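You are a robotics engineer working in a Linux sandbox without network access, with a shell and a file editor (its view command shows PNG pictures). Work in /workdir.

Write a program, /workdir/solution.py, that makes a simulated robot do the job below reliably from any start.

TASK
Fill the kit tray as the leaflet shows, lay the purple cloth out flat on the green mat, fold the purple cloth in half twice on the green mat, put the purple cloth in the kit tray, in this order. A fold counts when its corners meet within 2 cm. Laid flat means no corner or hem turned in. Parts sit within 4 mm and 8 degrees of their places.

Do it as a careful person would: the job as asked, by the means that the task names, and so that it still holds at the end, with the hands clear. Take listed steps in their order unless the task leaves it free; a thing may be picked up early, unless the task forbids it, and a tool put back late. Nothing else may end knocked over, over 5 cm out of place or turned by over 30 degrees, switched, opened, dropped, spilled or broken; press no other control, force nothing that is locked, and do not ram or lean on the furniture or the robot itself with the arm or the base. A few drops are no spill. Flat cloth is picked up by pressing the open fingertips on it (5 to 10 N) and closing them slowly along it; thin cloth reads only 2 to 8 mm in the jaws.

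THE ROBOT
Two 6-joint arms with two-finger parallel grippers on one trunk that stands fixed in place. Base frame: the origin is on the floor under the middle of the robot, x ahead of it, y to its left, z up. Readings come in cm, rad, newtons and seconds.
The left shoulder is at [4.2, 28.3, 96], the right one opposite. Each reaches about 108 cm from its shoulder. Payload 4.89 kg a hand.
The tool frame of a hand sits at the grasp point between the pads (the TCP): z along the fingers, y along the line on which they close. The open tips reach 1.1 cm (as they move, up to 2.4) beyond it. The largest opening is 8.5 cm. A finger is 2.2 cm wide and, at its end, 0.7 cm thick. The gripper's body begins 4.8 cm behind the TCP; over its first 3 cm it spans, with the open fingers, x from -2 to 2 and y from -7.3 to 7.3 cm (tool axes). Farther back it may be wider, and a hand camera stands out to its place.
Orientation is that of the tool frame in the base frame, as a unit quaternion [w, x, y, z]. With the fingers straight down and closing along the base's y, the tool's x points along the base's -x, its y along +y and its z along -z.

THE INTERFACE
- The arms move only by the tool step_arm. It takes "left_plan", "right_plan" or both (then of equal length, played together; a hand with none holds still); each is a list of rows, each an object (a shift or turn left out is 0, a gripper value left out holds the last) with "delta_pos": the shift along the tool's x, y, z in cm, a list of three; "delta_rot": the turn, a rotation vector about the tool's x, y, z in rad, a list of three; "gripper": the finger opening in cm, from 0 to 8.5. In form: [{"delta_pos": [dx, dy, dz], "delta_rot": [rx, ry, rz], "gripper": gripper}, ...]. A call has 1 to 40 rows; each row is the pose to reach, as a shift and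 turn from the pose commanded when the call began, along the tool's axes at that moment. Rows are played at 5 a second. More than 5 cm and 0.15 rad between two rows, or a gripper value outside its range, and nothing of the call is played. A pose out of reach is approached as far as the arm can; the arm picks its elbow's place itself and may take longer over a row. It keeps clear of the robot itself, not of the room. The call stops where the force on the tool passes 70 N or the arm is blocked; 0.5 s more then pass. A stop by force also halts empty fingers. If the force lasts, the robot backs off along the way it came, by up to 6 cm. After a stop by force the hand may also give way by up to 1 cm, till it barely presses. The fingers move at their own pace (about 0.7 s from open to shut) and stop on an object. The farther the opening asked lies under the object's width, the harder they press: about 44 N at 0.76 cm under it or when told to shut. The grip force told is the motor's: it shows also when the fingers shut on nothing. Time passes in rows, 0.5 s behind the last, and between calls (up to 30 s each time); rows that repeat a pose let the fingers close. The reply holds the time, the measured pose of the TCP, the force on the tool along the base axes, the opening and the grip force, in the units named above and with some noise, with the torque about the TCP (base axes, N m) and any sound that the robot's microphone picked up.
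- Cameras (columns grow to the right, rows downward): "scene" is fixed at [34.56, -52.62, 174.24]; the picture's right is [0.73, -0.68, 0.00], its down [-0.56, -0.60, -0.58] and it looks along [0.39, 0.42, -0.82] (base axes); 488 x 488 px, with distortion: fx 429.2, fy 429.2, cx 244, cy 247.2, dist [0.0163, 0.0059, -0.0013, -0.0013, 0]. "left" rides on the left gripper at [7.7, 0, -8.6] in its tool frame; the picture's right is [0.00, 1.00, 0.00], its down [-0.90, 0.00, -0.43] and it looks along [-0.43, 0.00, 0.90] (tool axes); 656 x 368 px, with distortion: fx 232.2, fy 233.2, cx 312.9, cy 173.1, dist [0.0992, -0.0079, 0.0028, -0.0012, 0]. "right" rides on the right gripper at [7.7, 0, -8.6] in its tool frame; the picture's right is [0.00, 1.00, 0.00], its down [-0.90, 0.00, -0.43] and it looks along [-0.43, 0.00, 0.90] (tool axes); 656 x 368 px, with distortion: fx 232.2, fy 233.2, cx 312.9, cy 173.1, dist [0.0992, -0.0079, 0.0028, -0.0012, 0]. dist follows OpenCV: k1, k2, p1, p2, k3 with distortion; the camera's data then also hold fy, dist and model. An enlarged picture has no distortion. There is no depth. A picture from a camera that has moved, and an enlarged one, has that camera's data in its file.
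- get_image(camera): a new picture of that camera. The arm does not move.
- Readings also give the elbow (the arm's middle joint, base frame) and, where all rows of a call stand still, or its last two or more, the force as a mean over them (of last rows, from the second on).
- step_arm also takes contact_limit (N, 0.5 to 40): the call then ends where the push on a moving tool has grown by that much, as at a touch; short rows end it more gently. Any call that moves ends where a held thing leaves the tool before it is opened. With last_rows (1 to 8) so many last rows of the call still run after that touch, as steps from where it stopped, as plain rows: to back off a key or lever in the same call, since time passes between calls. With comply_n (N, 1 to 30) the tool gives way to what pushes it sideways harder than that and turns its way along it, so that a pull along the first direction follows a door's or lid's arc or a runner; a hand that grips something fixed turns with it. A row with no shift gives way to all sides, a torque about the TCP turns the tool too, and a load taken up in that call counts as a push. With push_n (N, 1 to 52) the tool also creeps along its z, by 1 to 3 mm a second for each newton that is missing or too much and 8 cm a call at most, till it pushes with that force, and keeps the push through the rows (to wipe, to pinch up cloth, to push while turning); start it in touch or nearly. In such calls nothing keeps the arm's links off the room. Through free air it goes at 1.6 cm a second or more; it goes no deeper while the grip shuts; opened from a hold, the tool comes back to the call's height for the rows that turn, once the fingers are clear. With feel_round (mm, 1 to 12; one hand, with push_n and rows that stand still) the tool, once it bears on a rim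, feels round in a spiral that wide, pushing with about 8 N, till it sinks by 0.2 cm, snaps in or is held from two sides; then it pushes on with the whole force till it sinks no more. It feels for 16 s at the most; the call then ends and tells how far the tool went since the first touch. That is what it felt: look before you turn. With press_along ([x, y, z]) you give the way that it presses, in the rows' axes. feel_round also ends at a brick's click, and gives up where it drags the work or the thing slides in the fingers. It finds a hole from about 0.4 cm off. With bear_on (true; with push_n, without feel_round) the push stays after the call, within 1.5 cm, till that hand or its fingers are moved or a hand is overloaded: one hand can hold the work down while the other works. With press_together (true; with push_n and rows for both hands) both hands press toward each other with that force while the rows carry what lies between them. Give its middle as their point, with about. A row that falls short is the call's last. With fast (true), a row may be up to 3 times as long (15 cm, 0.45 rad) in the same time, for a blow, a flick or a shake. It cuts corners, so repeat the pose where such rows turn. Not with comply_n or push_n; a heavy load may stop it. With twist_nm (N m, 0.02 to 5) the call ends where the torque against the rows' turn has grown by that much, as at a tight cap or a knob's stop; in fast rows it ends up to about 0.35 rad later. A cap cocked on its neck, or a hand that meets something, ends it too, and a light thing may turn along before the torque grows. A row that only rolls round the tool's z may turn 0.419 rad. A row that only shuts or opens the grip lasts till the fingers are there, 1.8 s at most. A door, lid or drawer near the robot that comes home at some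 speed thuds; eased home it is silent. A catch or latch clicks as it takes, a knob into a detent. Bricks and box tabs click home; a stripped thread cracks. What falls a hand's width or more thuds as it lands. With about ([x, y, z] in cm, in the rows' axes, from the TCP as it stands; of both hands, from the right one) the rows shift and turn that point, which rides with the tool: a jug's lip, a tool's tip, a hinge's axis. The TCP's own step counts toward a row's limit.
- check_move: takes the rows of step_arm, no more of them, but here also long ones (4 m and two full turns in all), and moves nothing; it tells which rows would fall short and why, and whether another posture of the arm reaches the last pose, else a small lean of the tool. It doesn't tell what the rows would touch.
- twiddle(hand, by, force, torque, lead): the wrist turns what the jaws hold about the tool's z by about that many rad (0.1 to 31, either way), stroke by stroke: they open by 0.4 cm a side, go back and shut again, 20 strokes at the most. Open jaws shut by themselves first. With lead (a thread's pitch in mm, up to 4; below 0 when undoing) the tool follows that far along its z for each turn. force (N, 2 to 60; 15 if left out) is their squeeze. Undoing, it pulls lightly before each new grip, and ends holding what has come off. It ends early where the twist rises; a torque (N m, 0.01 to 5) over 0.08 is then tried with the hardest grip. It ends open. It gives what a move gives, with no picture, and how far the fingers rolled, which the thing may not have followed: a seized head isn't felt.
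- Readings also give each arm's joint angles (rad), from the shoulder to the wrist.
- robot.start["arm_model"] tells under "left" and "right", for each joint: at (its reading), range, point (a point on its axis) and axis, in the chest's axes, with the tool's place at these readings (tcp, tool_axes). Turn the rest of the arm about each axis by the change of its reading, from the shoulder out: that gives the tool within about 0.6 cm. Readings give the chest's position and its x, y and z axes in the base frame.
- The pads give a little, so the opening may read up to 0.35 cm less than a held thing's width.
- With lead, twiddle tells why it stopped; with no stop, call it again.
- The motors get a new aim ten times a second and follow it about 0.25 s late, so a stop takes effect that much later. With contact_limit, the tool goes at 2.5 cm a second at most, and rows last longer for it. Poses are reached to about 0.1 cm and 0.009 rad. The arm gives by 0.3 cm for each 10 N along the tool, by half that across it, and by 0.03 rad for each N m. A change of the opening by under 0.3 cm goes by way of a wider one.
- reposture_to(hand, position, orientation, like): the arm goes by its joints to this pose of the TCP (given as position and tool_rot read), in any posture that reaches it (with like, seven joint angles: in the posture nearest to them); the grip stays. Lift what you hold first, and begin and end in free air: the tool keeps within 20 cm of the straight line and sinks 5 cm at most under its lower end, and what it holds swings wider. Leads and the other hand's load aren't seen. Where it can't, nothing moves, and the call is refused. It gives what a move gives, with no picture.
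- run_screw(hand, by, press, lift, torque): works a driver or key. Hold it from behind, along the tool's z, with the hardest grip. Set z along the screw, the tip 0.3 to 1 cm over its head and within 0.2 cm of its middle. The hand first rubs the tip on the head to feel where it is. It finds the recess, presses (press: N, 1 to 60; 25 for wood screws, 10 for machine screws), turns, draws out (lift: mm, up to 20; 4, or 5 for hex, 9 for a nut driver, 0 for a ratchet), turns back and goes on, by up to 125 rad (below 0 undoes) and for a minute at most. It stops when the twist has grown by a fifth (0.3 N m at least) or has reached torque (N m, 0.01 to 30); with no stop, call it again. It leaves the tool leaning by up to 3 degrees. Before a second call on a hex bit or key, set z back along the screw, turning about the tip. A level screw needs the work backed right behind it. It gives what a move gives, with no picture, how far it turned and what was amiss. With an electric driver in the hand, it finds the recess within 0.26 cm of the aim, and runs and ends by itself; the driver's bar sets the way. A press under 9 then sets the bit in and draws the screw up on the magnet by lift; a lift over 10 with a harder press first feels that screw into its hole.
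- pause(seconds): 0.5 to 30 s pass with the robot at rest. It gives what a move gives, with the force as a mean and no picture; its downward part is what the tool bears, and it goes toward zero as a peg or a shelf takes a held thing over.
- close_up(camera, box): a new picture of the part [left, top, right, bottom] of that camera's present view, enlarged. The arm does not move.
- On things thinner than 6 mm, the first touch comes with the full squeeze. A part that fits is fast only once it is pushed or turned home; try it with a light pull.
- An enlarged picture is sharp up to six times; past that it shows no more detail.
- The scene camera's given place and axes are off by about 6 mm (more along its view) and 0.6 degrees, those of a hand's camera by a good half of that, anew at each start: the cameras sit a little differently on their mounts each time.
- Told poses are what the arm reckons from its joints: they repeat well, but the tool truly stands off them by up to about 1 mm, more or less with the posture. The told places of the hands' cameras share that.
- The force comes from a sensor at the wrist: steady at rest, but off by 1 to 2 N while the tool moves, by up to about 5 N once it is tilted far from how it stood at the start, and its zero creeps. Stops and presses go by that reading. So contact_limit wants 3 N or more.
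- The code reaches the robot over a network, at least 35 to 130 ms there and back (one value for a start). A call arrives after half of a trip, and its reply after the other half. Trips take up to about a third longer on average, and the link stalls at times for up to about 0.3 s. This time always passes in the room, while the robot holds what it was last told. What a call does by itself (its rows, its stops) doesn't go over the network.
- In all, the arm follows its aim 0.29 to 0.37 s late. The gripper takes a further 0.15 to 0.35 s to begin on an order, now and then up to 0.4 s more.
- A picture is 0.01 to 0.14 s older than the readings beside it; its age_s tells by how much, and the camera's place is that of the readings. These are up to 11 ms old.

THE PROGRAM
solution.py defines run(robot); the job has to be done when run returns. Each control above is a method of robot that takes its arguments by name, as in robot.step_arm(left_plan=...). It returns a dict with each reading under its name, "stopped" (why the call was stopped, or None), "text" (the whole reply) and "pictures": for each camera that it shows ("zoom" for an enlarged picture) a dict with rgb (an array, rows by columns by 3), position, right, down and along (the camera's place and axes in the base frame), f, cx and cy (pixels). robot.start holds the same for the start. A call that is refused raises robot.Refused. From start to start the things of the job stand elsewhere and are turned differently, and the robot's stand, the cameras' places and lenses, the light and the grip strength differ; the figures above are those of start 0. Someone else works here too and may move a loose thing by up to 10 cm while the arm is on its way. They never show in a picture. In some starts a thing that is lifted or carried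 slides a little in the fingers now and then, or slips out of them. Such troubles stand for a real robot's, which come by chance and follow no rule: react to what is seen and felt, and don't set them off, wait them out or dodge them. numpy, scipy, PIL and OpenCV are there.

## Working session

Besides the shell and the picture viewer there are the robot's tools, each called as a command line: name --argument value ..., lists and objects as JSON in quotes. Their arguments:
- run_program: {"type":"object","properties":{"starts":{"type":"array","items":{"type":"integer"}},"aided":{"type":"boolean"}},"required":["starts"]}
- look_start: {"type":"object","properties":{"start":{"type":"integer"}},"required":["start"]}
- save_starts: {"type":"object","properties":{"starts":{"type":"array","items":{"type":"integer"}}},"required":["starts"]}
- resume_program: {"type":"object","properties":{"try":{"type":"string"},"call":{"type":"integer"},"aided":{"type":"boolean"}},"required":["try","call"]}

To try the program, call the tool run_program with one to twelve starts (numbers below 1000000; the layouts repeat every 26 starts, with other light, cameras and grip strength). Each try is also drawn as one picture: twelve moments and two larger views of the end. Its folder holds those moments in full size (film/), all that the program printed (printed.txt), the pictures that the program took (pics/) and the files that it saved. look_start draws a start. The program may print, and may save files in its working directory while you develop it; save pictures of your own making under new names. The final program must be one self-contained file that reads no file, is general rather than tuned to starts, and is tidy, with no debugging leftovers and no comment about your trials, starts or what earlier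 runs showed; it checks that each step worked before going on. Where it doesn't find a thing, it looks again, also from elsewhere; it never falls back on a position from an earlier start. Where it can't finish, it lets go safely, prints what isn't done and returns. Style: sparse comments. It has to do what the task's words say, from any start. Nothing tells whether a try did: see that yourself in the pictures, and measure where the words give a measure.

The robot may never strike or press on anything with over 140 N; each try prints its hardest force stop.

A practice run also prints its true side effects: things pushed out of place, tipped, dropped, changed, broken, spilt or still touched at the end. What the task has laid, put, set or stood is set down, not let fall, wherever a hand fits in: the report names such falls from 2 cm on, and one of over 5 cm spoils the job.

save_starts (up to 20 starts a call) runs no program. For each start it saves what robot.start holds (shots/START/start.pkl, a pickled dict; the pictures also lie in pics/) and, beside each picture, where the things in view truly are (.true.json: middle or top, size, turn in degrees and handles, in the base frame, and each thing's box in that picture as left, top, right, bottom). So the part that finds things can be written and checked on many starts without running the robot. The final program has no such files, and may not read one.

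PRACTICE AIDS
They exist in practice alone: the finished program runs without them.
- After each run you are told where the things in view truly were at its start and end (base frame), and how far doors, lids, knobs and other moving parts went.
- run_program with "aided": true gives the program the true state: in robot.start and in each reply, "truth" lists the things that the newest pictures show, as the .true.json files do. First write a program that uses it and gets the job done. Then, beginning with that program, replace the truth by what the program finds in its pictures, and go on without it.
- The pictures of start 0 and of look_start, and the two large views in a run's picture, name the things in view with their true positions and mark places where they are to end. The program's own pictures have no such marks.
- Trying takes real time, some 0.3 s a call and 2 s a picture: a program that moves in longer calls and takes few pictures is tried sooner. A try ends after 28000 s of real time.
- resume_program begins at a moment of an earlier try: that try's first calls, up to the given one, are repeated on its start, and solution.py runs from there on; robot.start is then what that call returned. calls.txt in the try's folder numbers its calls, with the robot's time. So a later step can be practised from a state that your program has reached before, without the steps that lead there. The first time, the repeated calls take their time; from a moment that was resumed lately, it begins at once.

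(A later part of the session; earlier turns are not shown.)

```bash
cd /workdir; ls -la src tmp | head -120; wc -l src/*.py; cat tmp/build.sh
```

```text
src:
total 196
drwxr-xr-x 3 agent agent  4096 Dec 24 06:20 .
drwxr-xr-x 9 agent agent  4096 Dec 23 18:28 ..
-rw-r--r-- 1 agent agent 13807 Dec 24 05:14 base.py
-rw-r--r-- 1 agent agent 26555 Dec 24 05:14 cloth_act.py
-rw-r--r-- 1 agent agent  6159 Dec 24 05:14 cloth_see.py
-rw-r--r-- 1 agent agent  5708 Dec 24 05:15 dbg.py
-rw-r--r-- 1 agent agent  8454 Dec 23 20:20 find.py
-rw-r--r-- 1 agent agent 13374 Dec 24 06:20 fold.py
-rw-r--r-- 1 agent agent 27640 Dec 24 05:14 kit.py
-rw-r--r-- 1 agent agent  1468 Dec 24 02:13 main.py
drwxr-xr-x 2 agent agent  4096 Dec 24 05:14 old
-rw-r--r-- 1 agent agent 11288 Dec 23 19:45 see.py
-rw-r--r-- 1 agent agent   701 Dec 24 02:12 t_cloth.py
-rw-r--r-- 1 agent agent  1610 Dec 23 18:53 t_explore.py
-rw-r--r-- 1 agent agent   266 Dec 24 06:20 t_f2.py
-rw-r--r-- 1 agent agent  2804 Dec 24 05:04 t_iron.py
-rw-r--r-- 1 agent agent   460 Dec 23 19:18 t_kit.py
-rw-r--r-- 1 agent agent   406 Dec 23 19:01 t_leaf.py
-rw-r--r-- 1 agent agent  1588 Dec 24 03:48 t_ply.py
-rw-r--r-- 1 agent agent  1084 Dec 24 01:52 t_resume.py
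-rw-r--r-- 1 agent agent  1843 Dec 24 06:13 t_scoop.py
-rw-r--r-- 1 agent agent   856 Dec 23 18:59 t_side.py
-rw-r--r-- 1 agent agent   597 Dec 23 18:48 t_slide.py
-rw-r--r-- 1 agent agent  1542 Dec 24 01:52 t_stow.py
-rw-r--r-- 1 agent agent   388 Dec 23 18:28 t_unfold.py

tmp:
total 11128
drwxr-xr-x 3 agent agent    4096 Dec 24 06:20 .
drwxr-xr-x 9 agent agent    4096 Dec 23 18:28 ..
-rw-r--r-- 1 agent agent 2242747 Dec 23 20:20 a.png
-rw-r--r-- 1 agent agent   13641 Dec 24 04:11 base_new.py
-rwxr-xr-x 1 agent agent     180 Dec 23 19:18 build.sh
-rwxr-xr-x 1 agent agent     174 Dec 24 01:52 build2.sh
-rw-r--r-- 1 agent agent   18560 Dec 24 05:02 corners.npy
-rw-r--r-- 1 agent agent    1046 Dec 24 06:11 f2.py
-rw-r--r-- 1 agent agent    1045 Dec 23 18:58 fix.pkl
-rw-r--r-- 1 agent agent     828 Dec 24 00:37 folds.py
-rw-r--r-- 1 agent agent    1035 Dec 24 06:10 fs.py
-rw-r--r-- 1 agent agent     793 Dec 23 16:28 load.py
-rw-r--r-- 1 agent agent       0 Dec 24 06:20 log.txt
-rw-r--r-- 1 agent agent    2227 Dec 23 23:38 looks.py
-rw-r--r-- 1 agent agent 1588280 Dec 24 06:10 m.png
-rw-r--r-- 1 agent agent 3029254 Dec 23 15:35 m0.png
-rw-r--r-- 1 agent agent 1744971 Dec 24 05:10 m1.png
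-rw-r--r-- 1 agent agent 2544389 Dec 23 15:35 m2.png
-rw-r--r-- 1 agent agent     741 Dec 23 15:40 mm.py
-rw-r--r-- 1 agent agent     669 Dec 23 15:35 mont.py
-rw-r--r-- 1 agent agent     927 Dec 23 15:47 ortho.py
-rw-r--r-- 1 agent agent    1997 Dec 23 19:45 plan.py
-rw-r--r-- 1 agent agent      51 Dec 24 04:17 points.txt
-rw-r--r-- 1 agent agent    1636 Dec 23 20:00 replay.py
-rw-r--r-- 1 agent agent    1091 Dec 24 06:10 seq.py
-rw-r--r-- 1 agent agent    1047 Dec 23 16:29 sheet.py
-rw-r--r-- 1 agent agent    1111 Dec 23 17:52 t1.py
-rw-r--r-- 1 agent agent     980 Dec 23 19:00 t10.py
-rw-r--r-- 1 agent agent    1543 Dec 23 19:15 t11.py
-rw-r--r-- 1 agent agent    1282 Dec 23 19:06 t12.py
-rw-r--r-- 1 agent agent     746 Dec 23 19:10 t13.py
-rw-r--r-- 1 agent agent     947 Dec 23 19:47 t14.py
-rw-r--r-- 1 agent agent     827 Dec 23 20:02 t15.py
-rw-r--r-- 1 agent agent     852 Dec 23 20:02 t16.py
-rw-r--r-- 1 agent agent     979 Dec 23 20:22 t17.py
-rw-r--r-- 1 agent agent    3096 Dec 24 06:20 t18.py
-rw-r--r-- 1 agent agent    1157 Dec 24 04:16 t19.py
-rw-r--r-- 1 agent agent     773 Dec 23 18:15 t2.py
-rw-r--r-- 1 agent agent     647 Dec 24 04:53 t20.py
-rw-r--r-- 1 agent agent    2898 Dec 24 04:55 t21.py
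-rw-r--r-- 1 agent agent     799 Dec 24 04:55 t22.py
-rw-r--r-- 1 agent agent    1683 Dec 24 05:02 t23.py
-rw-r--r-- 1 agent agent     532 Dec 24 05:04 t24.py
-rw-r--r-- 1 agent agent     248 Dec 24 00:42 t25.py
-rw-r--r-- 1 agent agent     373 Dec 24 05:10 t26.py
-rw-r--r-- 1 agent agent     472 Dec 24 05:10 t27.py
-rw-r--r-- 1 agent agent     353 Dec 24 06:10 t28.py
-rw-r--r-- 1 agent agent     836 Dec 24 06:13 t29.py
-rw-r--r-- 1 agent agent     618 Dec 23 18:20 t3.py
-rw-r--r-- 1 agent agent     855 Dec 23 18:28 t4.py
-rw-r--r-- 1 agent agent     726 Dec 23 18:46 t5.py
-rw-r--r-- 1 agent agent     915 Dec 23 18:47 t6.py
-rw-r--r-- 1 agent agent     974 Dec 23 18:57 t7.py
-rw-r--r-- 1 agent agent    2325 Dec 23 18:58 t8.py
-rw-r--r-- 1 agent agent    1801 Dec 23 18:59 t9.py
drwxr-xr-x 2 agent agent    4096 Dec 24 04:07 var
   293 src/base.py
   457 src/cloth_act.py
   118 src/cloth_see.py
    75 src/dbg.py
   156 src/find.py
   227 src/fold.py
   499 src/kit.py
    35 src/main.py
   222 src/see.py
    20 src/t_cloth.py
    33 src/t_explore.py
    10 src/t_f2.py
    57 src/t_iron.py
    16 src/t_kit.py
    12 src/t_leaf.py
    32 src/t_ply.py
    29 src/t_resume.py
    31 src/t_scoop.py
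    20 src/t_side.py
    15 src/t_slide.py
    32 src/t_stow.py
    10 src/t_unfold.py
  2399 total
#!/bin/bash
cd /workdir/src; cat base.py dbg.py see.py find.py kit.py cloth_see.py cloth_act.py $(ls fold.py 2>/dev/null) $1 > ../solution.py; python3 -m py_compile ../solution.py
```

```bash
cd /workdir; cat src/fold.py; cat src/main.py
```

```text
FOLD_BIAS, FOLD_HEIGHT, OVERHANG, SPLAY, FLAP, JAWS = 0.2, 18.0, 3.0, 0.2, 1.7, 7.5
EDGE_PATH = ((-2.5, 18), (-2.5, 9), (4, 5), (11, 3), (17.5, 1.2))
# The lower fingertip's way: how far before the table's edge, how high, the tool's pitch and the opening.
APPROACH = ((6, 18, 0.7, JAWS), (5, 4, 0.25, JAWS), (3.5, -5.0, 0.05, JAWS))
SCOOP = [(back, z, 0, JAWS) for back, z in ((-1.6, -5.0), (-1.6, -4.2), (-0.7, -3.45), (0.55, -3.25), (1.1, -2.2), (1.5, -0.8), (1.3, 0.1))]
SHUT = [(1.3 - 0.07 * k, 0.1 + 0.02 * k, 0, JAWS * (1 - k / 10)) for k in range(1, 11)]
BRUSH = ((0, 1.4, 0.8), (0, 1.5, 1.6), (0, 1.6, 2.4), (0, 1.7, 3.0), (0, 1.7, 3.0), (0.8, 2.3, 3.0), (2.6, 1.7, 3.0), (3.5, 2.2, 3.0), (3.5, 4, 3.0))
RIM_PATH = ((-4, 26), (-4, 18), (-3, 13), (2, 11.5), (7, 9), (11, 5.5), (13.5, 3), (15, 1.6))


def is_folded(outline, times):
    """Whether the outline is that of the whole cloth after so many folds with its corners together."""
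    excess = np.sort(outline.sides()) - SIDE / np.array([2, 2, times, times])
    return outline.quad()[1] < 0.9 and excess.min() > -1.1 and excess.max() < 0.85


def jaw_goal(tip, rot, pitch=0.0, grip=None):
    """The pose, pitched forward from rot, that has the tip of the lower finger at a point."""
    finger = [0, -(grip or 0) / 2 * np.sign(rot[2, 1]), tip_reach(grip or 0)]
    rot = turn(pitch * heading(np.pi / 2)) @ rot
    return tip - rot @ finger, rot, grip


def far_corners(outline):
    """The two far corners, the left one first."""
    corners = outline.quad()[0]
    return np.array(sorted(corners[np.argsort(corners[:, 0])[2:]], key=lambda corner: -corner[1]))


def far_heading(outline):
    return angle_of(side_middle(outline, 0) - side_middle(outline, np.pi))


class Folder(Spreader):
    """Folds the cloth and stows it. Once it is double it is taken at the table's edge, where a finger gets under all its layers."""

    def fold_once(self, outline):
        """Lift the cloth by its middle line and lay it down double; the table's edge sweeps its hems back, so that none rolls under."""
        body, ends = self.body, [side_middle(outline, OUTWARD[hand] * np.pi / 2) for hand in HANDS]
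        line, grips = angle_of(ends[0] - ends[1]), {}
        for hand, end in zip(HANDS, ends):
            point, yaw = end + (FOLD_BIAS * heading(line + np.pi / 2) - OUTWARD[hand] * 2.2 * heading(line))[:2], line - np.pi * (hand == "left")
            poses = [rot for _, rot in self.pinch_poses(hand, point, yaw, (0,)) if abs(wrap(pose_angles(rot)[0] - yaw)) < 0.1]
            if not poses:
                self.recentre(outline)
                return False
            grips[hand] = point, poses[0]
        self.note('fold', [point for point, _ in grips.values()])  #DBG
        if len(self.pinch_firmly(grips, {hand: -OUTWARD[hand] * heading(line)[:2] for hand in HANDS})) < 2:
            self.let_go(HANDS, 4.0)
            return False
        self.carry({hand: [(body.p(hand) + (self.level + FOLD_HEIGHT - self.tip(hand)[2]) * UP, None, None)] for hand in HANDS}, speed=12)
        self.carry({hand: [(body.p(hand) + 2 * OUTWARD[hand] * heading(line), None, None)] for hand in HANDS}, speed=1.5, contact_limit=3)
        middle, angle, half, _ = self.pair_now()
        say(body, 'hanging', round(2 * half - np.linalg.norm(grips['left'][0] - grips['right'][0]), 2), truth(body, 'purple cloth')['own_corners'])  #DBG
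        path = [np.array([self.edge + x, self.mat[1], self.level + z]) for x, z in EDGE_PATH]
        stations = [(middle + t * (path[0] - middle), t * (np.pi / 2 - angle)) for t in (0.25, 0.5, 0.75)] + [(point, np.pi / 2 - angle) for point in path]
        self.carry({hand: [tip_goal(point + OUTWARD[hand] * (half - 0.25) * heading(angle + swing), turn(swing * UP) @ body.r(hand)) for point, swing in stations] for hand in HANDS}, speed=10)
        say(body, 'laid double')  #DBG
        self.let_go(HANDS, 4.0)
        self.where = self.mat
        return True

    def to_edge(self, outline, length, lane):
        """Slide the cloth until its near end hangs over; gives its outline then, or None."""
        way = far_heading(outline) + np.pi
        self.slide(side_middle(outline, np.pi) - SLIDE_INSET * heading(way)[:2], way, np.array([self.edge + SLIDE_INSET - OVERHANG, lane]), np.pi)
        for _ in range(3):
            outline = self.look('edge')
            self.note('edge')  #DBG
            corners = far_corners(outline)
            excess = length - OVERHANG - (corners[:, 0] - self.edge)
            log('   excess', np.round(excess, 2))  #DBG
            if np.abs(excess).max() < 0.8:
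                return outline
            if outline.quad()[1] > 2.5 or np.abs(excess).max() > 12:
                break
            way = far_heading(outline)
            start = corners.mean(0) - (SLIDE_INSET if excess.mean() > 0 else length - 2 * SLIDE_INSET) * heading(way)[:2]
            self.slide(start, way, start + [excess.mean(), 0], 0.0)
        return None

    def jaw_pose(self, hand, y, splay):
        """The flattest orientation, with one finger above the other, in which a hand reaches the table's edge."""
        toward = -OUTWARD[hand] * splay
        for lean in np.arange(1.2, 0.7, -0.03):
            rot = down_pose(toward - OUTWARD[hand] * np.pi / 2, lean, toward)
            if all(self.body.reach[hand].allows(*jaw_goal(np.array([self.edge - back, y, self.level + z]), rot, pitch, grip)[:2]) for back, z, pitch, grip in (*APPROACH, *SCOOP, SHUT[-1])):
                return rot
        raise Stuck("the table's edge is out of reach")

    def clamp(self, lines, splay=0.0):
        """Scoop up the overhanging end at a y for each hand; gives their orientations, or None if one holds nothing."""
        body, rots = self.body, {hand: self.jaw_pose(hand, y, splay) for hand, y in lines.items()}

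        def follow(stations, spare=0.0, **options):
            return body.move({hand: [jaw_goal(np.array([self.edge - back - spare, y + OUTWARD[hand] * 0.3 * max(z, 0), self.level + z]), rots[hand], pitch, grip)
                                     for back, z, pitch, grip in stations] for hand, y in lines.items()}, **options)

        for spare, approach in ((0, APPROACH), (0.4, APPROACH[-1:])):
            if not follow(approach) and not follow(SCOOP, spare, speed=2.5, contact_limit=6):
                follow(SHUT)
                body.step(**{hand + "_plan": [{"gripper": 0.0}] for hand in lines})
                say(body, 'clamped', truth(body, 'purple cloth')['own_corners'], hands=lines)  #DBG
                if len(self.holding(lines)) == len(lines):
                    return rots
                follow(SHUT[::-1])
                break
            say(body, 'no scoop', hands=lines)  #DBG
        say(body, 'no clamp', hands=lines)  #DBG
        follow(APPROACH[::-1])
        return None

    def drawn_back(self, hand, end, way):
        """How far the far hem now lies short of a point, as the raised hand sees it."""
        outline = cloth_outline(self.body.picture(hand), self.level + 0.1)
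        if outline is not None:
            along, across = (outline.points - end) @ way, (outline.points - end) @ [-way[1], way[0]]
            hem = along[(np.abs(across) < 1.0) & (np.abs(along) < 3.0)]
            if len(hem):
                return -np.median(hem)
        return 0.0

    def fold_again(self, outline):
        """Turn the strip to lie toward the robot and carry its near end over on to the far one; False if it was not taken."""
        body, lane = self.body, np.clip(0, self.mat[1] - 8, self.mat[1] + 8)
        if np.ptp(outline.points[:, 1]) > np.ptp(outline.points[:, 0]):
            self.slide(outline.quad()[0].mean(0), far_heading(outline), np.array([self.edge + 18, lane]), np.pi / 2)
            outline = self.look('turned')
        outline = self.to_edge(outline, SIDE, lane)
        if outline is None:
            return False
        way, across = heading(far_heading(outline))[:2], heading(far_heading(outline) + np.pi / 2)[:2]
        ends = {hand: corner - OUTWARD[hand] * 1.8 * across for hand, corner in zip(HANDS, far_corners(outline))}
        free = {hand: (end[0] - self.edge + SHUT[-1][0]) / way[0] for hand, end in ends.items()}
        starts = {hand: ends[hand] - free[hand] * way for hand in HANDS}
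        spans = {hand: 2 * free[hand] - SIDE - FLAP for hand in HANDS}
        rots = self.clamp({hand: start[1] for hand, start in starts.items()}, SPLAY)
        if rots is None:
            return False
        last = next((pitch for pitch in np.arange(1.8, 0.4, -0.04) if all(
            body.reach[hand].allows(*jaw_goal(at(starts[hand] + (spans[hand] + 5) * way, self.level + z), rots[hand], pitch)[:2]) for hand in HANDS for z in (1, 6))), 0.4)

        def arc(angles):
            self.carry({hand: [jaw_goal(at(starts[hand] + spans[hand] * (1 - np.cos(angle)) / 2 * way, self.level + 1.3 + 10 * np.sin(angle)), rots[hand], min(0.8 * angle, last))
                               for angle in angles] for hand in HANDS}, speed=8)

        arc(np.linspace(0.1, np.pi / 2, 7))
        for hand in HANDS:
            spans[hand] -= 2 * self.drawn_back(hand, ends[hand], way)
        say(body, 'top', round(last, 2), np.round([[free[h], ends[h][0], (2 * free[h] - SIDE - FLAP - spans[h]) / 2] for h in HANDS], 2).tolist(), truth(body, 'purple cloth')['own_corners'])  #DBG
        arc(np.linspace(np.pi / 2, np.pi, 7)[1:])
        say(body, 'laid over', truth(body, 'purple cloth')['own_corners'])  #DBG
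        body.move({hand: [jaw_goal(at(starts[hand] + (spans[hand] + ahead) * way, self.level + z), rots[hand], last, grip) for ahead, z, grip in BRUSH] for hand in HANDS}, speed=4)
        say(body, 'brushed', truth(body, 'purple cloth')['own_corners'], hands=[])  #DBG
        return True

    def stow(self, outline):
        """Take the folded cloth by its fold and draw it over the rim into the tray; False if it was not taken."""
        body, outline = self.body, self.to_edge(outline, SIDE / 2, outline.centre[1])
        if outline is None:
            return False
        body.go("left", REST["left"], down_pose(), speed=24)
        tray, y = self.kit.locate("tray"), outline.centre[1] - 1.0
        rots = self.clamp({"right": y})
        if rots is None:
            return False
        self.carry({"right": [jaw_goal(np.array([self.edge + x, y, self.level + z]), rots["right"], pitch) for x, z, pitch in ((0, 4, 0.5), (3, 10, 1.0), (8, 17, 1.2), (8, 26, 1.2))]}, speed=10)
        say(body, 'hanging', truth(body, 'purple cloth')['own_corners'], hands=['right'])  #DBG
        save('hang', zoom_at(body, 'scene', self.tip('right') - 8 * UP, 14).rgb)  #DBG
        yaw = wrap(tray.yaw + np.pi / 2 - 0.3, np.pi) + 0.3
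        way = heading(yaw - np.pi / 2)
        rim = tray([0, COMPARTMENT, FLOOR]) - TRAY_SIZE[0] / 2 * way
        self.carry({"right": [self.carried("right", rim + s * way + z * UP, yaw) for s, z in RIM_PATH]}, speed=10)
        say(body, 'stowed', round(np.degrees(yaw)), truth(body, 'purple cloth')['own_corners'], hands=['right'])  #DBG
        self.let_go(["right"], 3.0)
        self.where = tray.foot[:2]
        return True

    def in_tray(self):
        tray = self.kit.locate("tray")
        outline = cloth_outline(self.body.picture("right"), self.level + 0.1)
        if outline is None:
            return False
        outline = self.look_closely("right", outline, 'in tray')
        self.note('tray')  #DBG
        return is_folded(outline, 2) and np.abs((outline.points - tray([0, COMPARTMENT, 0])[:2]) @ tray.axes[:2, :2]).max() < 10.9

    def advance(self, outline, folds):
        """Take the next step with the cloth, which has had so many folds; gives their new number, 3 once it is in the tray."""
        if self.is_flat(outline) and not self.untidy_corners(outline):
            self.trail, self.released, self.failed, self.best, self.stale = None, [], [], 0.0, 0
            if self.on_mat(outline):
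                self.rubs = []
                return int(self.fold_once(outline))
            self.recentre(outline)
        elif folds == 1 and is_folded(outline, 1):
            self.note('once')  #DBG
            return 1 + self.fold_again(outline)
        elif folds == 2 and is_folded(outline, 2) and self.on_mat(outline):
            self.note('twice')  #DBG
            return 2 if not self.stow(outline) else 3 * self.in_tray()
        elif folds and outline.points[:, 0].min() < self.edge + 1 and outline.quad()[1] < 1.5:
            start = side_middle(outline, 0) - [SLIDE_INSET, 0]
            self.slide(start, 0.0, start + [7, 0], 0.0)
            return folds
        else:
            if folds and STOP_ON_FAIL:  #DBG
                self.note('failed')  #DBG
                raise Stuck("fold failed")  #DBG
            self.open_further(outline)
        return 0

    def finish(self, folds=0):
        for _ in range(90):
            try:
                folds = self.advance(self.look(), folds)
            except (Slipped, self.body.robot.Refused):
                self.set_down()
                folds, self.trail, self.released, self.failed = 0, None, [], self.failed + self.taken
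            if folds == 3:
                return
            if time.time() - T0 > LIMIT and not folds:  #DBG
                break  #DBG
        raise Stuck("the purple cloth is not folded and in the tray")


def stand_back(body, level):
    """Set down what a hand still grips, and take both hands out of the way."""
    for hand in HANDS:
        if body.state[hand + "_grip_force"] > 5 and body.opening(hand) > 0.03:
            body.go(hand, at(body.p(hand), level + TIP), contact_limit=3)
            body.step(**{hand + "_plan": [{"gripper": min(body.opening(hand) + 2.0, 8.5)}]})
        if body.p(hand)[2] < level + 20:
            body.go(hand, at(body.p(hand), level + 20))
        body.go(hand, REST[hand], down_pose(), speed=24)


def run(robot):
    prepare(robot)  #DBG
    body, kit = Body(robot), None
    undone = ["fill the kit tray", "lay the cloth flat, fold it twice and put it in the tray", "put the tray back and look it over"]
    try:
        kit = Kit(body, *survey(body))
        kit.fill()
        undone.pop(0)
        kit.clear_mat()
        dump_state(body, kit)  #DBG
        folder = Folder(kit)
        folder.finish()
        undone.pop(0)
        kit.put_tray_back()
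        undone = [] if folder.in_tray() else ["the purple cloth no longer lies folded in the tray"]
        undone += [f"the {TITLES[name]} is not seen in its hole" for name in kit.missing()]
    except (Stuck, robot.Refused) as trouble:
        print(f"Stopped: {trouble}.")
    if kit is not None:
        stand_back(body, kit.level)
    print(body.state['time_s'], round(time.time() - T0))  #DBG
    print("Not done: " + "; ".join(undone) + "." if undone else "Done.")
```

```bash
cd /workdir; cat src/base.py src/dbg.py
```

```text
from copy import copy
from types import SimpleNamespace

import numpy as np
import cv2
from scipy.ndimage import gaussian_filter1d, minimum_filter1d
from scipy.optimize import least_squares
from scipy.spatial.transform import Rotation

HANDS = ("left", "right")
TIP = 2.35
UP = np.array([0.0, 0.0, 1.0])
REST = {"left": np.array([56.0, 42.0, 104.0]), "right": np.array([56.0, -38.0, 104.0])}
OUTWARD = {"left": 1.0, "right": -1.0}
ARM_RADIUS = 4.5
HAND_SHAPE = np.array([[0, y, z, radius] for y, z, radius in ((1.8, 1.2, 1.3), (2.5, -1.5, 1.5), (3.5, -4.5, 2.2), (3.0, -7.5, 2.5)) for y in (y, -y)]
                      + [[0, 0, -11, 4.0], [7.9, 0, -9.5, 2.2], [5.5, 0, -13, 1.5], [-4.5, 0, -15, 2.3]])


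def unit(v):
    v = np.asarray(v, float)
    return v / max(np.linalg.norm(v), 1e-9)


def turn(vector):
    return cv2.Rodrigues(np.asarray(vector, float))[0]


def turn_vector(matrix):
    return Rotation.from_matrix(matrix).as_rotvec()


def heading(angle):
    return np.array([np.cos(angle), np.sin(angle), 0.0])


def angle_of(vector):
    return np.arctan2(vector[1], vector[0])


def wrap(angle, period=2 * np.pi):
    return (angle + period / 2) % period - period / 2


def at(xy, z):
    return np.array([xy[0], xy[1], z], float)


def down_pose(yaw=0.0, lean=0.0, toward=None):
    """Fingers down, the camera behind them as seen along yaw; the tips lean toward a heading."""
    toward = yaw if toward is None else toward
    return turn(-lean * heading(toward + np.pi / 2)) @ turn(yaw * UP) @ np.diag([-1.0, 1.0, -1.0])


def pose_angles(rot):
    """The yaw and the lean (a level rotation vector) of a tool orientation."""
    axis = np.cross(-UP, rot[:, 2])
    lean = unit(axis) * np.arctan2(np.linalg.norm(axis), -rot[2, 2])
    ahead = -(turn(-lean) @ rot)[:, 0]
    return np.arctan2(ahead[1], ahead[0]), lean


def blend(start, end):
    """Orientations between two, by the way that never winds the wrist through its back."""
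    (yaw0, lean0), (yaw1, lean1) = pose_angles(start), pose_angles(end)
    size = abs(yaw1 - yaw0) + np.linalg.norm(lean1 - lean0)
    return size, lambda t: turn(lean0 + t * (lean1 - lean0)) @ down_pose(yaw0 + t * (yaw1 - yaw0))


def tip_offset(rot):
    """From the TCP to where the shut fingertips meet a level surface."""
    return rot @ np.array([-0.9 * np.tanh(rot[2, 0] / 0.12), -0.5 * np.tanh(rot[2, 1] / 0.12), TIP])


def tip_reach(opening):
    """How far the fingertips reach beyond the TCP."""
    return np.sqrt(5.7 ** 2 - (opening / 2 - 0.5) ** 2) - 3.3


class Slipped(Exception):
    """What a hand carried has left it, or the hand was stopped on its way."""


class Stuck(Exception):
    """A step of the job cannot be done."""


class Camera:
    def __init__(self, picture, gains=1.0):
        self.rgb = (picture["rgb"] * gains).astype(np.float32)
        self.position = np.array(picture["position"], float)
        self.axes = np.column_stack([picture["right"], picture["down"], picture["along"]]).astype(float)
        self.matrix = np.array([[picture["f"], 0, picture["cx"]], [0, picture.get("fy", picture["f"]), picture["cy"]], [0, 0, 1.0]])
        self.dist = np.array(picture.get("dist", np.zeros(5)), float)
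        self.image = cv2.GaussianBlur(self.rgb, (0, 0), 0.8)

    def fixed(self, fix):
        """The same picture from a camera shifted and turned along its own axes."""
        camera = copy(self)
        camera.position, camera.axes = self.position + self.axes @ fix[:3], self.axes @ turn(fix[3:])
        return camera

    def project(self, points):
        local = (np.asarray(points, float) - self.position) @ self.axes
        depth = np.maximum(local[..., 2], 1e-3)
        x, y = local[..., 0] / depth, local[..., 1] / depth
        if self.dist.any():
            k1, k2, p1, p2, k3 = self.dist
            r2 = np.minimum(x * x + y * y, 4.0)
            gain = 1 + r2 * (k1 + r2 * (k2 + r2 * k3))
            x, y = x * gain + 2 * p1 * x * y + p2 * (r2 + 2 * x * x), y * gain + p1 * (r2 + 2 * y * y) + 2 * p2 * x * y
        return np.stack([x * self.matrix[0, 0] + self.matrix[0, 2], y * self.matrix[1, 1] + self.matrix[1, 2]], -1)

    def rays(self, pixels):
        pixels = np.asarray(pixels, float)
        flat = cv2.undistortPoints(pixels.reshape(-1, 1, 2), self.matrix, self.dist).reshape(-1, 2)
        rays = np.column_stack([flat, np.ones(len(flat))]) @ self.axes.T
        return (rays / np.linalg.norm(rays, axis=1, keepdims=True)).reshape(pixels.shape[:-1] + (3,))

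    def on_level(self, pixels, z):
        rays = self.rays(pixels)
        return self.position + rays * ((z - self.position[2]) / np.minimum(rays[..., 2:], -1e-3))


class Reach:
    """Where an arm's links lie and what it reaches with its elbow up, from the arm's model."""

    def __init__(self, model, chest):
        points = np.array(model["point"]) + chest
        across = np.array(model["axis"][1])
        flat = points - np.outer((points - points[0]) @ across, across)
        wrist = points[5] + np.dot(points[6] - points[5], model["axis"][5]) * np.array(model["axis"][5])
        self.base = points[0]
        self.offset = (wrist - self.base) @ across
        self.upper, self.fore = np.linalg.norm(flat[3] - flat[1]), np.linalg.norm(flat[4] - flat[3])
        self.link = np.linalg.norm(wrist - points[5])
        self.hand = np.linalg.norm(np.array(model["tcp"]) + chest - wrist)

    def bearing(self, point):
        return np.arctan2(point[1] - self.base[1], point[0] - self.base[0])

    def joints(self, position, rot):
        """The arm's azimuth and its three wrist joints, from the hand inward."""
        wrist = position - self.hand * rot[:, 2]
        azimuth = self.bearing(wrist) - np.arcsin(self.offset / max(np.linalg.norm((wrist - self.base)[:2]), 20))
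        across = heading(azimuth + np.pi / 2)
        middle = wrist - self.link * unit(np.cross(rot[:, 2], across))
        return azimuth, wrist, middle, middle - self.offset * across

    def elbow(self, azimuth, inner):
        span = np.clip(np.linalg.norm(inner - self.base), 10, self.upper + self.fore - 1e-3)
        bend = np.arccos((self.upper ** 2 + span ** 2 - self.fore ** 2) / (2 * self.upper * span))
        return self.base + self.upper * turn(-bend * heading(azimuth + np.pi / 2)) @ unit(inner - self.base)

    def allows(self, position, rot, spare=0.0):
        azimuth, wrist, middle, inner = self.joints(position, rot)
        if abs(rot[:, 2] @ heading(azimuth + np.pi / 2)) > 0.9 or abs(wrap(pose_angles(rot)[0] - azimuth)) > 2.7:
            return False
        if rot[2, 2] > -0.6 and np.cross(inner - self.elbow(azimuth, inner), wrist - middle) @ heading(azimuth + np.pi / 2) > 0:
            return False
        return np.linalg.norm(inner - self.base) < self.upper + self.fore - 0.7 - spare

    def spheres(self, position, rot):
        """Rows of x, y, z and radius that cover the hand (first) and the arm up to the elbow."""
        azimuth, wrist, middle, inner = self.joints(position, rot)
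        links = ((position - 14 * rot[:, 2], wrist - 3 * rot[:, 2], 4), (wrist, middle + 0.3 * (middle - wrist), 4), (middle, inner + 0.2 * (inner - middle), 5), (inner, self.elbow(azimuth, inner), 11))
        arm = np.vstack([np.linspace(first, last, count) for first, last, count in links])
        return np.vstack([np.column_stack([position + HAND_SHAPE[:, :3] @ rot.T, HAND_SHAPE[:, 3]]), np.column_stack([arm, np.full(len(arm), ARM_RADIUS)])])

    def leaning(self, position, yaw, toward=None, least=0.0, most=0.95, ahead=0.0, spare=0.0):
        """The most upright orientation that reaches position with the point so far ahead of the TCP."""
        toward = self.bearing(position) if toward is None else toward
        for lean in np.arange(least, most, 0.03):
            rot = down_pose(yaw, lean, toward)
            if self.allows(position - ahead * rot[:, 2], rot, spare):
                return rot
        return None

    def nearest(self, position, rot):
        """The pose itself, or else leant about the fingertips until the arm reaches it."""
        tip, across = position + TIP * rot[:, 2], heading(self.bearing(position) + np.pi / 2)
        for lean in np.arange(0, 0.8, 0.01):
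            leant = turn(-lean * across) @ rot
            if self.allows(tip - TIP * leant[:, 2], leant):
                return tip - TIP * leant[:, 2], leant
        return position, rot


def gap(first, second):
    return (np.linalg.norm(first[:, None, :3] - second[:, :3], axis=-1) - first[:, None, 3] - second[:, 3]).min()


class Body:
    def __init__(self, robot):
        self.robot = robot
        self.state = dict(robot.start)
        chest = np.array(self.state["chest position"])
        self.reach = {hand: Reach(robot.start["arm_model"][hand], chest) for hand in HANDS}
        self.last = None
        self.gains, self.fixes, self.mounts = {hand: np.ones(3) for hand in HANDS}, {hand: np.zeros(6) for hand in HANDS}, {}

    def p(self, hand):
        return np.array(self.state[hand + "_position"], float)

    def r(self, hand):
        w, x, y, z = self.state[hand + "_tool_rot"]
        return Rotation.from_quat([x, y, z, w]).as_matrix()

    def force(self, hand):
        return np.array(self.state[hand + "_contact_force"], float)

    def opening(self, hand):
        return self.state[hand + "_opening"]

    def step(self, **arguments):
        reply = self.robot.step_arm(**arguments)
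        self.state.update(reply)
        self.last = reply
        self.state["stopped"] = reply["stopped"] or next((line for line in reply["text"].splitlines() if "out of reach" in line), None)
        return self.state["stopped"]

    def even(self, paths):
        """The same paths with rows put in wherever a step is too long."""
        before = {hand: (self.p(hand), self.r(hand)) for hand in paths}
        evened = {hand: [] for hand in paths}
        for i in range(max(len(rows) for rows in paths.values())):
            ends = {hand: rows[min(i, len(rows) - 1)] for hand, rows in paths.items()}
            steps = {hand: (ends[hand][0] - before[hand][0], turn_vector(ends[hand][1] @ before[hand][1].T)) for hand in paths}
            count = 1 + int(max(max(np.linalg.norm(shift) / 4.9, np.linalg.norm(twist) / 0.145) for shift, twist in steps.values()))
            for hand, (shift, twist) in steps.items():
                evened[hand] += [(before[hand][0] + shift * k / count, turn(twist * k / count) @ before[hand][1], ends[hand][2]) for k in range(1, count + 1)]
                before[hand] = ends[hand][:2]
        return evened

    def play(self, paths, **options):
        """paths: per hand, rows of (position, rotation, opening or None) in the base frame."""
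        paths = self.even(paths)
        count = max(len(rows) for rows in paths.values())
        for first in range(0, count, 40):
            plans = {}
            for hand, rows in paths.items():
                p, r = self.p(hand), self.r(hand)
                plan = []
                for i in range(first, min(first + 40, count)):
                    position, rot, grip = rows[min(i, len(rows) - 1)]
                    row = {"delta_pos": (r.T @ (position - p)).tolist(), "delta_rot": turn_vector(r.T @ rot).tolist()}
                    if grip is not None:
                        row["gripper"] = float(grip)
                    plan.append(row)
                plans[hand + "_plan"] = plan
            stopped = self.step(**plans, **options)
            if stopped:
                return stopped
        return None

    def move(self, goals, speed=20.0, **options):
        """goals: per hand, a list of (position, rotation, opening); None keeps a value."""
        paths = {hand: [] for hand in goals}
        now = {hand: (self.p(hand), self.r(hand)) for hand in goals}
        for leg in range(max(len(g) for g in goals.values())):
            ends, count = {}, 1
            for hand, legs in goals.items():
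                position, rot, grip = legs[min(leg, len(legs) - 1)]
                position = now[hand][0] if position is None else np.asarray(position, float)
                rot = now[hand][1] if rot is None else rot
                size, between = blend(now[hand][1], rot)
                ends[hand] = position, rot, grip, between
                count = max(count, int(np.ceil(np.linalg.norm(position - now[hand][0]) * 5 / speed)), int(np.ceil(size / 0.12)))
            for hand, (position, rot, grip, between) in ends.items():
                p = now[hand][0]
                for i in range(1, count + 1):
                    paths[hand].append((*self.reach[hand].nearest(p + (position - p) * i / count, between(i / count)), grip))
                now[hand] = position, rot
        return self.play(paths, **options)

    def go(self, hand, position=None, rot=None, grip=None, **options):
        return self.move({hand: [(position, rot, grip)]}, **options)

    def picture(self, hand):
        self.last = self.robot.get_image(camera=hand)
        camera = Camera(self.last["pictures"][hand], self.gains[hand])
        self.mounts[hand] = camera, self.p(hand), self.r(hand)
        return camera.fixed(self.fixes[hand])

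    def close_up(self, hand, points, margin=10):
        """An enlarged picture of the part of the view that holds the points."""
        camera, position, rot = self.mounts[hand]
        pixels = camera.project(position + (np.asarray(points) - self.p(hand)) @ self.r(hand) @ rot.T)
        size = np.array(camera.rgb.shape[1::-1])
        low = np.clip(pixels.min(0) - margin, 0, size - 40)
        box = [*low, *np.clip(pixels.max(0) + margin, low + 40, size)]
        self.last = self.robot.close_up(camera=hand, box=[int(v) for v in box])
        return Camera(self.last["pictures"]["zoom"], self.gains[hand]).fixed(self.fixes[hand])

import time
T0 = time.time()
LOG = open('log.txt', 'w')
def truth(b, name):
    t = b.last['truth'] if b.last and any(x['name'] == name for x in b.last['truth']) else b.state['truth']
    return [x for x in t if x['name'] == name][0]
def log(*a):
    print(*a, file=LOG, flush=True)
def say(b, *a, hands=HANDS):
    s = b.state
    log(f"[{time.time()-T0:5.0f}|{s['time_s']:5.0f}]", *a, ('| STOP ' + s['stopped'].replace('out of reach, approached as far as the arm can', 'short').replace('the force on the tool changed by as much as was asked', 'touch').replace('stopped in ', '').split('; the commanded')[0][:130]) if s['stopped'] else '', *[f"| {h[0]} p{np.round(s[h+'_position'],1).tolist()} F{s[h+'_contact_force']} o{s[h+'_opening']} g{s[h+'_grip_force']}" for h in hands])
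def zoom_at(b, cam, point, half):
    c = SCENE[0] if cam == 'scene' else b.picture(cam)
    px = c.project(point)
    rad = half * c.matrix[0, 0] / np.linalg.norm(point - c.position)
    h, w = c.rgb.shape[:2]
    x0 = np.clip(px[0] - rad, 0, max(w - 2 * rad, 0)); y0 = np.clip(px[1] - rad, 0, max(h - 2 * rad, 0))
    b.last = b.robot.close_up(camera=cam, box=[int(v) for v in (x0, y0, min(x0 + 2 * rad, w), min(y0 + 2 * rad, h))])
    return Camera(b.last['pictures']['zoom'])
def ortho(c, centre, half, step=0.1, z=74.3):
    xs = centre[0] + np.arange(half, -half, -step); ys = centre[1] + np.arange(half, -half, -step)
    P = np.stack([*np.meshgrid(xs, ys, indexing='ij'), np.full((len(xs), len(ys)), z)], -1)
    px = c.project(P).astype(np.float32)
    return np.clip(cv2.remap(c.rgb, px[..., 0], px[..., 1], cv2.INTER_LINEAR), 0, 255).astype(np.uint8)
COUNT = [0]
def save(name, rgb):
    COUNT[0] += 1
    cv2.imwrite(f'v{COUNT[0]:02d}_{name}.png', np.ascontiguousarray(np.clip(rgb[:, :, ::-1], 0, 255).astype(np.uint8)))

ARM_MODEL = {'left': {'at': [0.12741, 0.29671, 0.0, 1.6146, 1.91236, 1.57115, 0.12741], 'range': [[-2.96706, 2.96706], [-1.65806, 1.95477], [0.0, 0.0], [0.03491, 2.86234], [-1.15192, 4.76475], [-2.96706, 2.96706], [-3.05433, 3.05433]], 'point': [[6.0, 42.0, 0.0], [4.25, 28.31, 0.0], [4.25, 28.31, 0.0], [18.24, 39.73, 40.64], [54.89, 35.03, 27.55], [53.28, 22.44, 27.55], [63.21, 21.17, 17.56]], 'axis': [[0.0, 0.0, -1.0], [0.127, 0.9919, 0.0], [0.0, 0.0, 0.0], [0.127, 0.9919, 0.0], [-0.127, -0.9919, 0.0], [0.9919, -0.127, 0.001], [-0.001, -0.0002, 1.0]], 'slides': [False, False, False, False, False, False, False], 'tcp': [63.22, 21.17, 3.36], 'tool_axes': [[-1.0, 0.0, -0.001], [0.0, 1.0, 0.0002], [0.001, 0.0002, -1.0]]}, 'right': {'at': [0.15324, 0.1789, 0.0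, 1.77203, 1.95058, 1.57045, 0.15359], 'range': [[-2.96706, 2.96706], [-1.65806, 1.95477], [0.0, 0.0], [0.03491, 2.86234], [-1.15192, 4.76475], [-2.96706, 2.96706], [-3.05433, 3.05433]], 'point': [[6.0, -42.0, 0.0], [3.89, -28.36, 0.0], [3.89, -28.36, 0.0], [13.37, -40.15, 41.82], [49.34, -34.6, 27.28], [47.41, -22.05, 27.28], [57.28, -20.52, 17.28]], 'axis': [[0.0, 0.0, 1.0], [-0.1526, 0.9883, 0.0], [0.0, 0.0, 0.0], [-0.1526, 0.9883, 0.0], [0.1526, -0.9883, 0.0], [-0.9883, -0.1526, 0.0004], [-0.0004, 0.0002, -1.0]], 'slides': [False, False, False, False, False, False, False], 'tcp': [57.28, -20.52, 3.07], 'tool_axes': [[-1.0, 0.0004, 0.0004], [0.0004, 1.0, 0.0002], [-0.0004, 0.0002, -1.0]]}}
SCENE = []
def prepare(robot):
    SCENE.append(Camera((robot.start if 'scene' in robot.start.get('pictures', {}) else robot.get_image(camera='scene'))['pictures']['scene']))
    if 'arm_model' not in robot.start:
        log('no arm model', list(robot.start))
        robot.start['arm_model'] = ARM_MODEL
    if 'left_position' not in robot.start:
        robot.start.update(robot.pause(seconds=0.5))
def draw_outline(c, o, centre, marks=(), own=(), half=30):
    im = ortho(c, centre, half)
    f = lambda p: (int((centre[1] + half - p[1]) * 10), int((centre[0] + half - p[0]) * 10))
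    if o is not None:
        for p in o.points[::6]: cv2.circle(im, f(p), 0, (255, 255, 255), -1)
        for t in o.tips:
            cv2.line(im, f(t.point), f(t.point + 2 * t.inward), (255, 0, 0), 2)
            cv2.putText(im, '%d/%d' % (np.degrees(t.angle), np.degrees(t.close)), f(t.point - 2.0 * t.inward + [0, 3]), 0, 0.6, (255, 255, 255), 2)
        cv2.putText(im, 'area %d' % o.area, (5, im.shape[0] - 8), 0, 0.8, (255, 255, 255), 2)
    for p in own: cv2.circle(im, f(p), 8, (255, 255, 0), 2)
    for p in marks: cv2.circle(im, f(p), 7, (0, 255, 255), -1)
    return im

def variant():
    import os
    for k in range(100):
        try:
            os.mkdir(f'/workdir/tmp/var/{k}'); log('variant', k); return k
        except FileExistsError:
            pass


NAMES = {'tray': 'kit tray', 'block': 'foam block', 'blue': 'blue spray bottle', 'green': 'green refill bottle', 'yellow': 'yellow swab tube', 'red': 'red lens brush'}
def versus(b, name, place):
    t = [x for x in (b.last or {}).get('truth', []) if x['name'] == NAMES[name] and 'centre' in x]
    s = f"{name} at {np.round(place.foot, 2).tolist()} yaw {np.degrees(place.yaw):.1f} tilt {np.degrees(np.arccos(min(1, place.axes[2, 2]))):.1f}" + ''.join(f" {k} {getattr(place, k):.2f}" for k in ('score', 'support') if hasattr(place, k))
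    if t:
        t = t[0]
        s += f" | err {np.round(place([0, 0, t['size'][2] / 2]) - t['centre'], 2).tolist()} true tilt {t['tilt']}" + (f" yaw err {np.degrees(wrap(place.yaw - np.radians(t['yaw']))):.1f}" if name in ('tray', 'block') else '')
    return s

def dump_state(b, kit):
    import pickle
    pickle.dump((b.gains, b.fixes, kit.mat.foot, kit.mat.axes, kit.edge, {n: (p.foot, p.axes) for n, p in kit.places.items()}, (kit.home.foot, kit.home.axes)), open('state.pkl', 'wb'))
LIMIT = 2900
STOP_ON_FAIL = False
```

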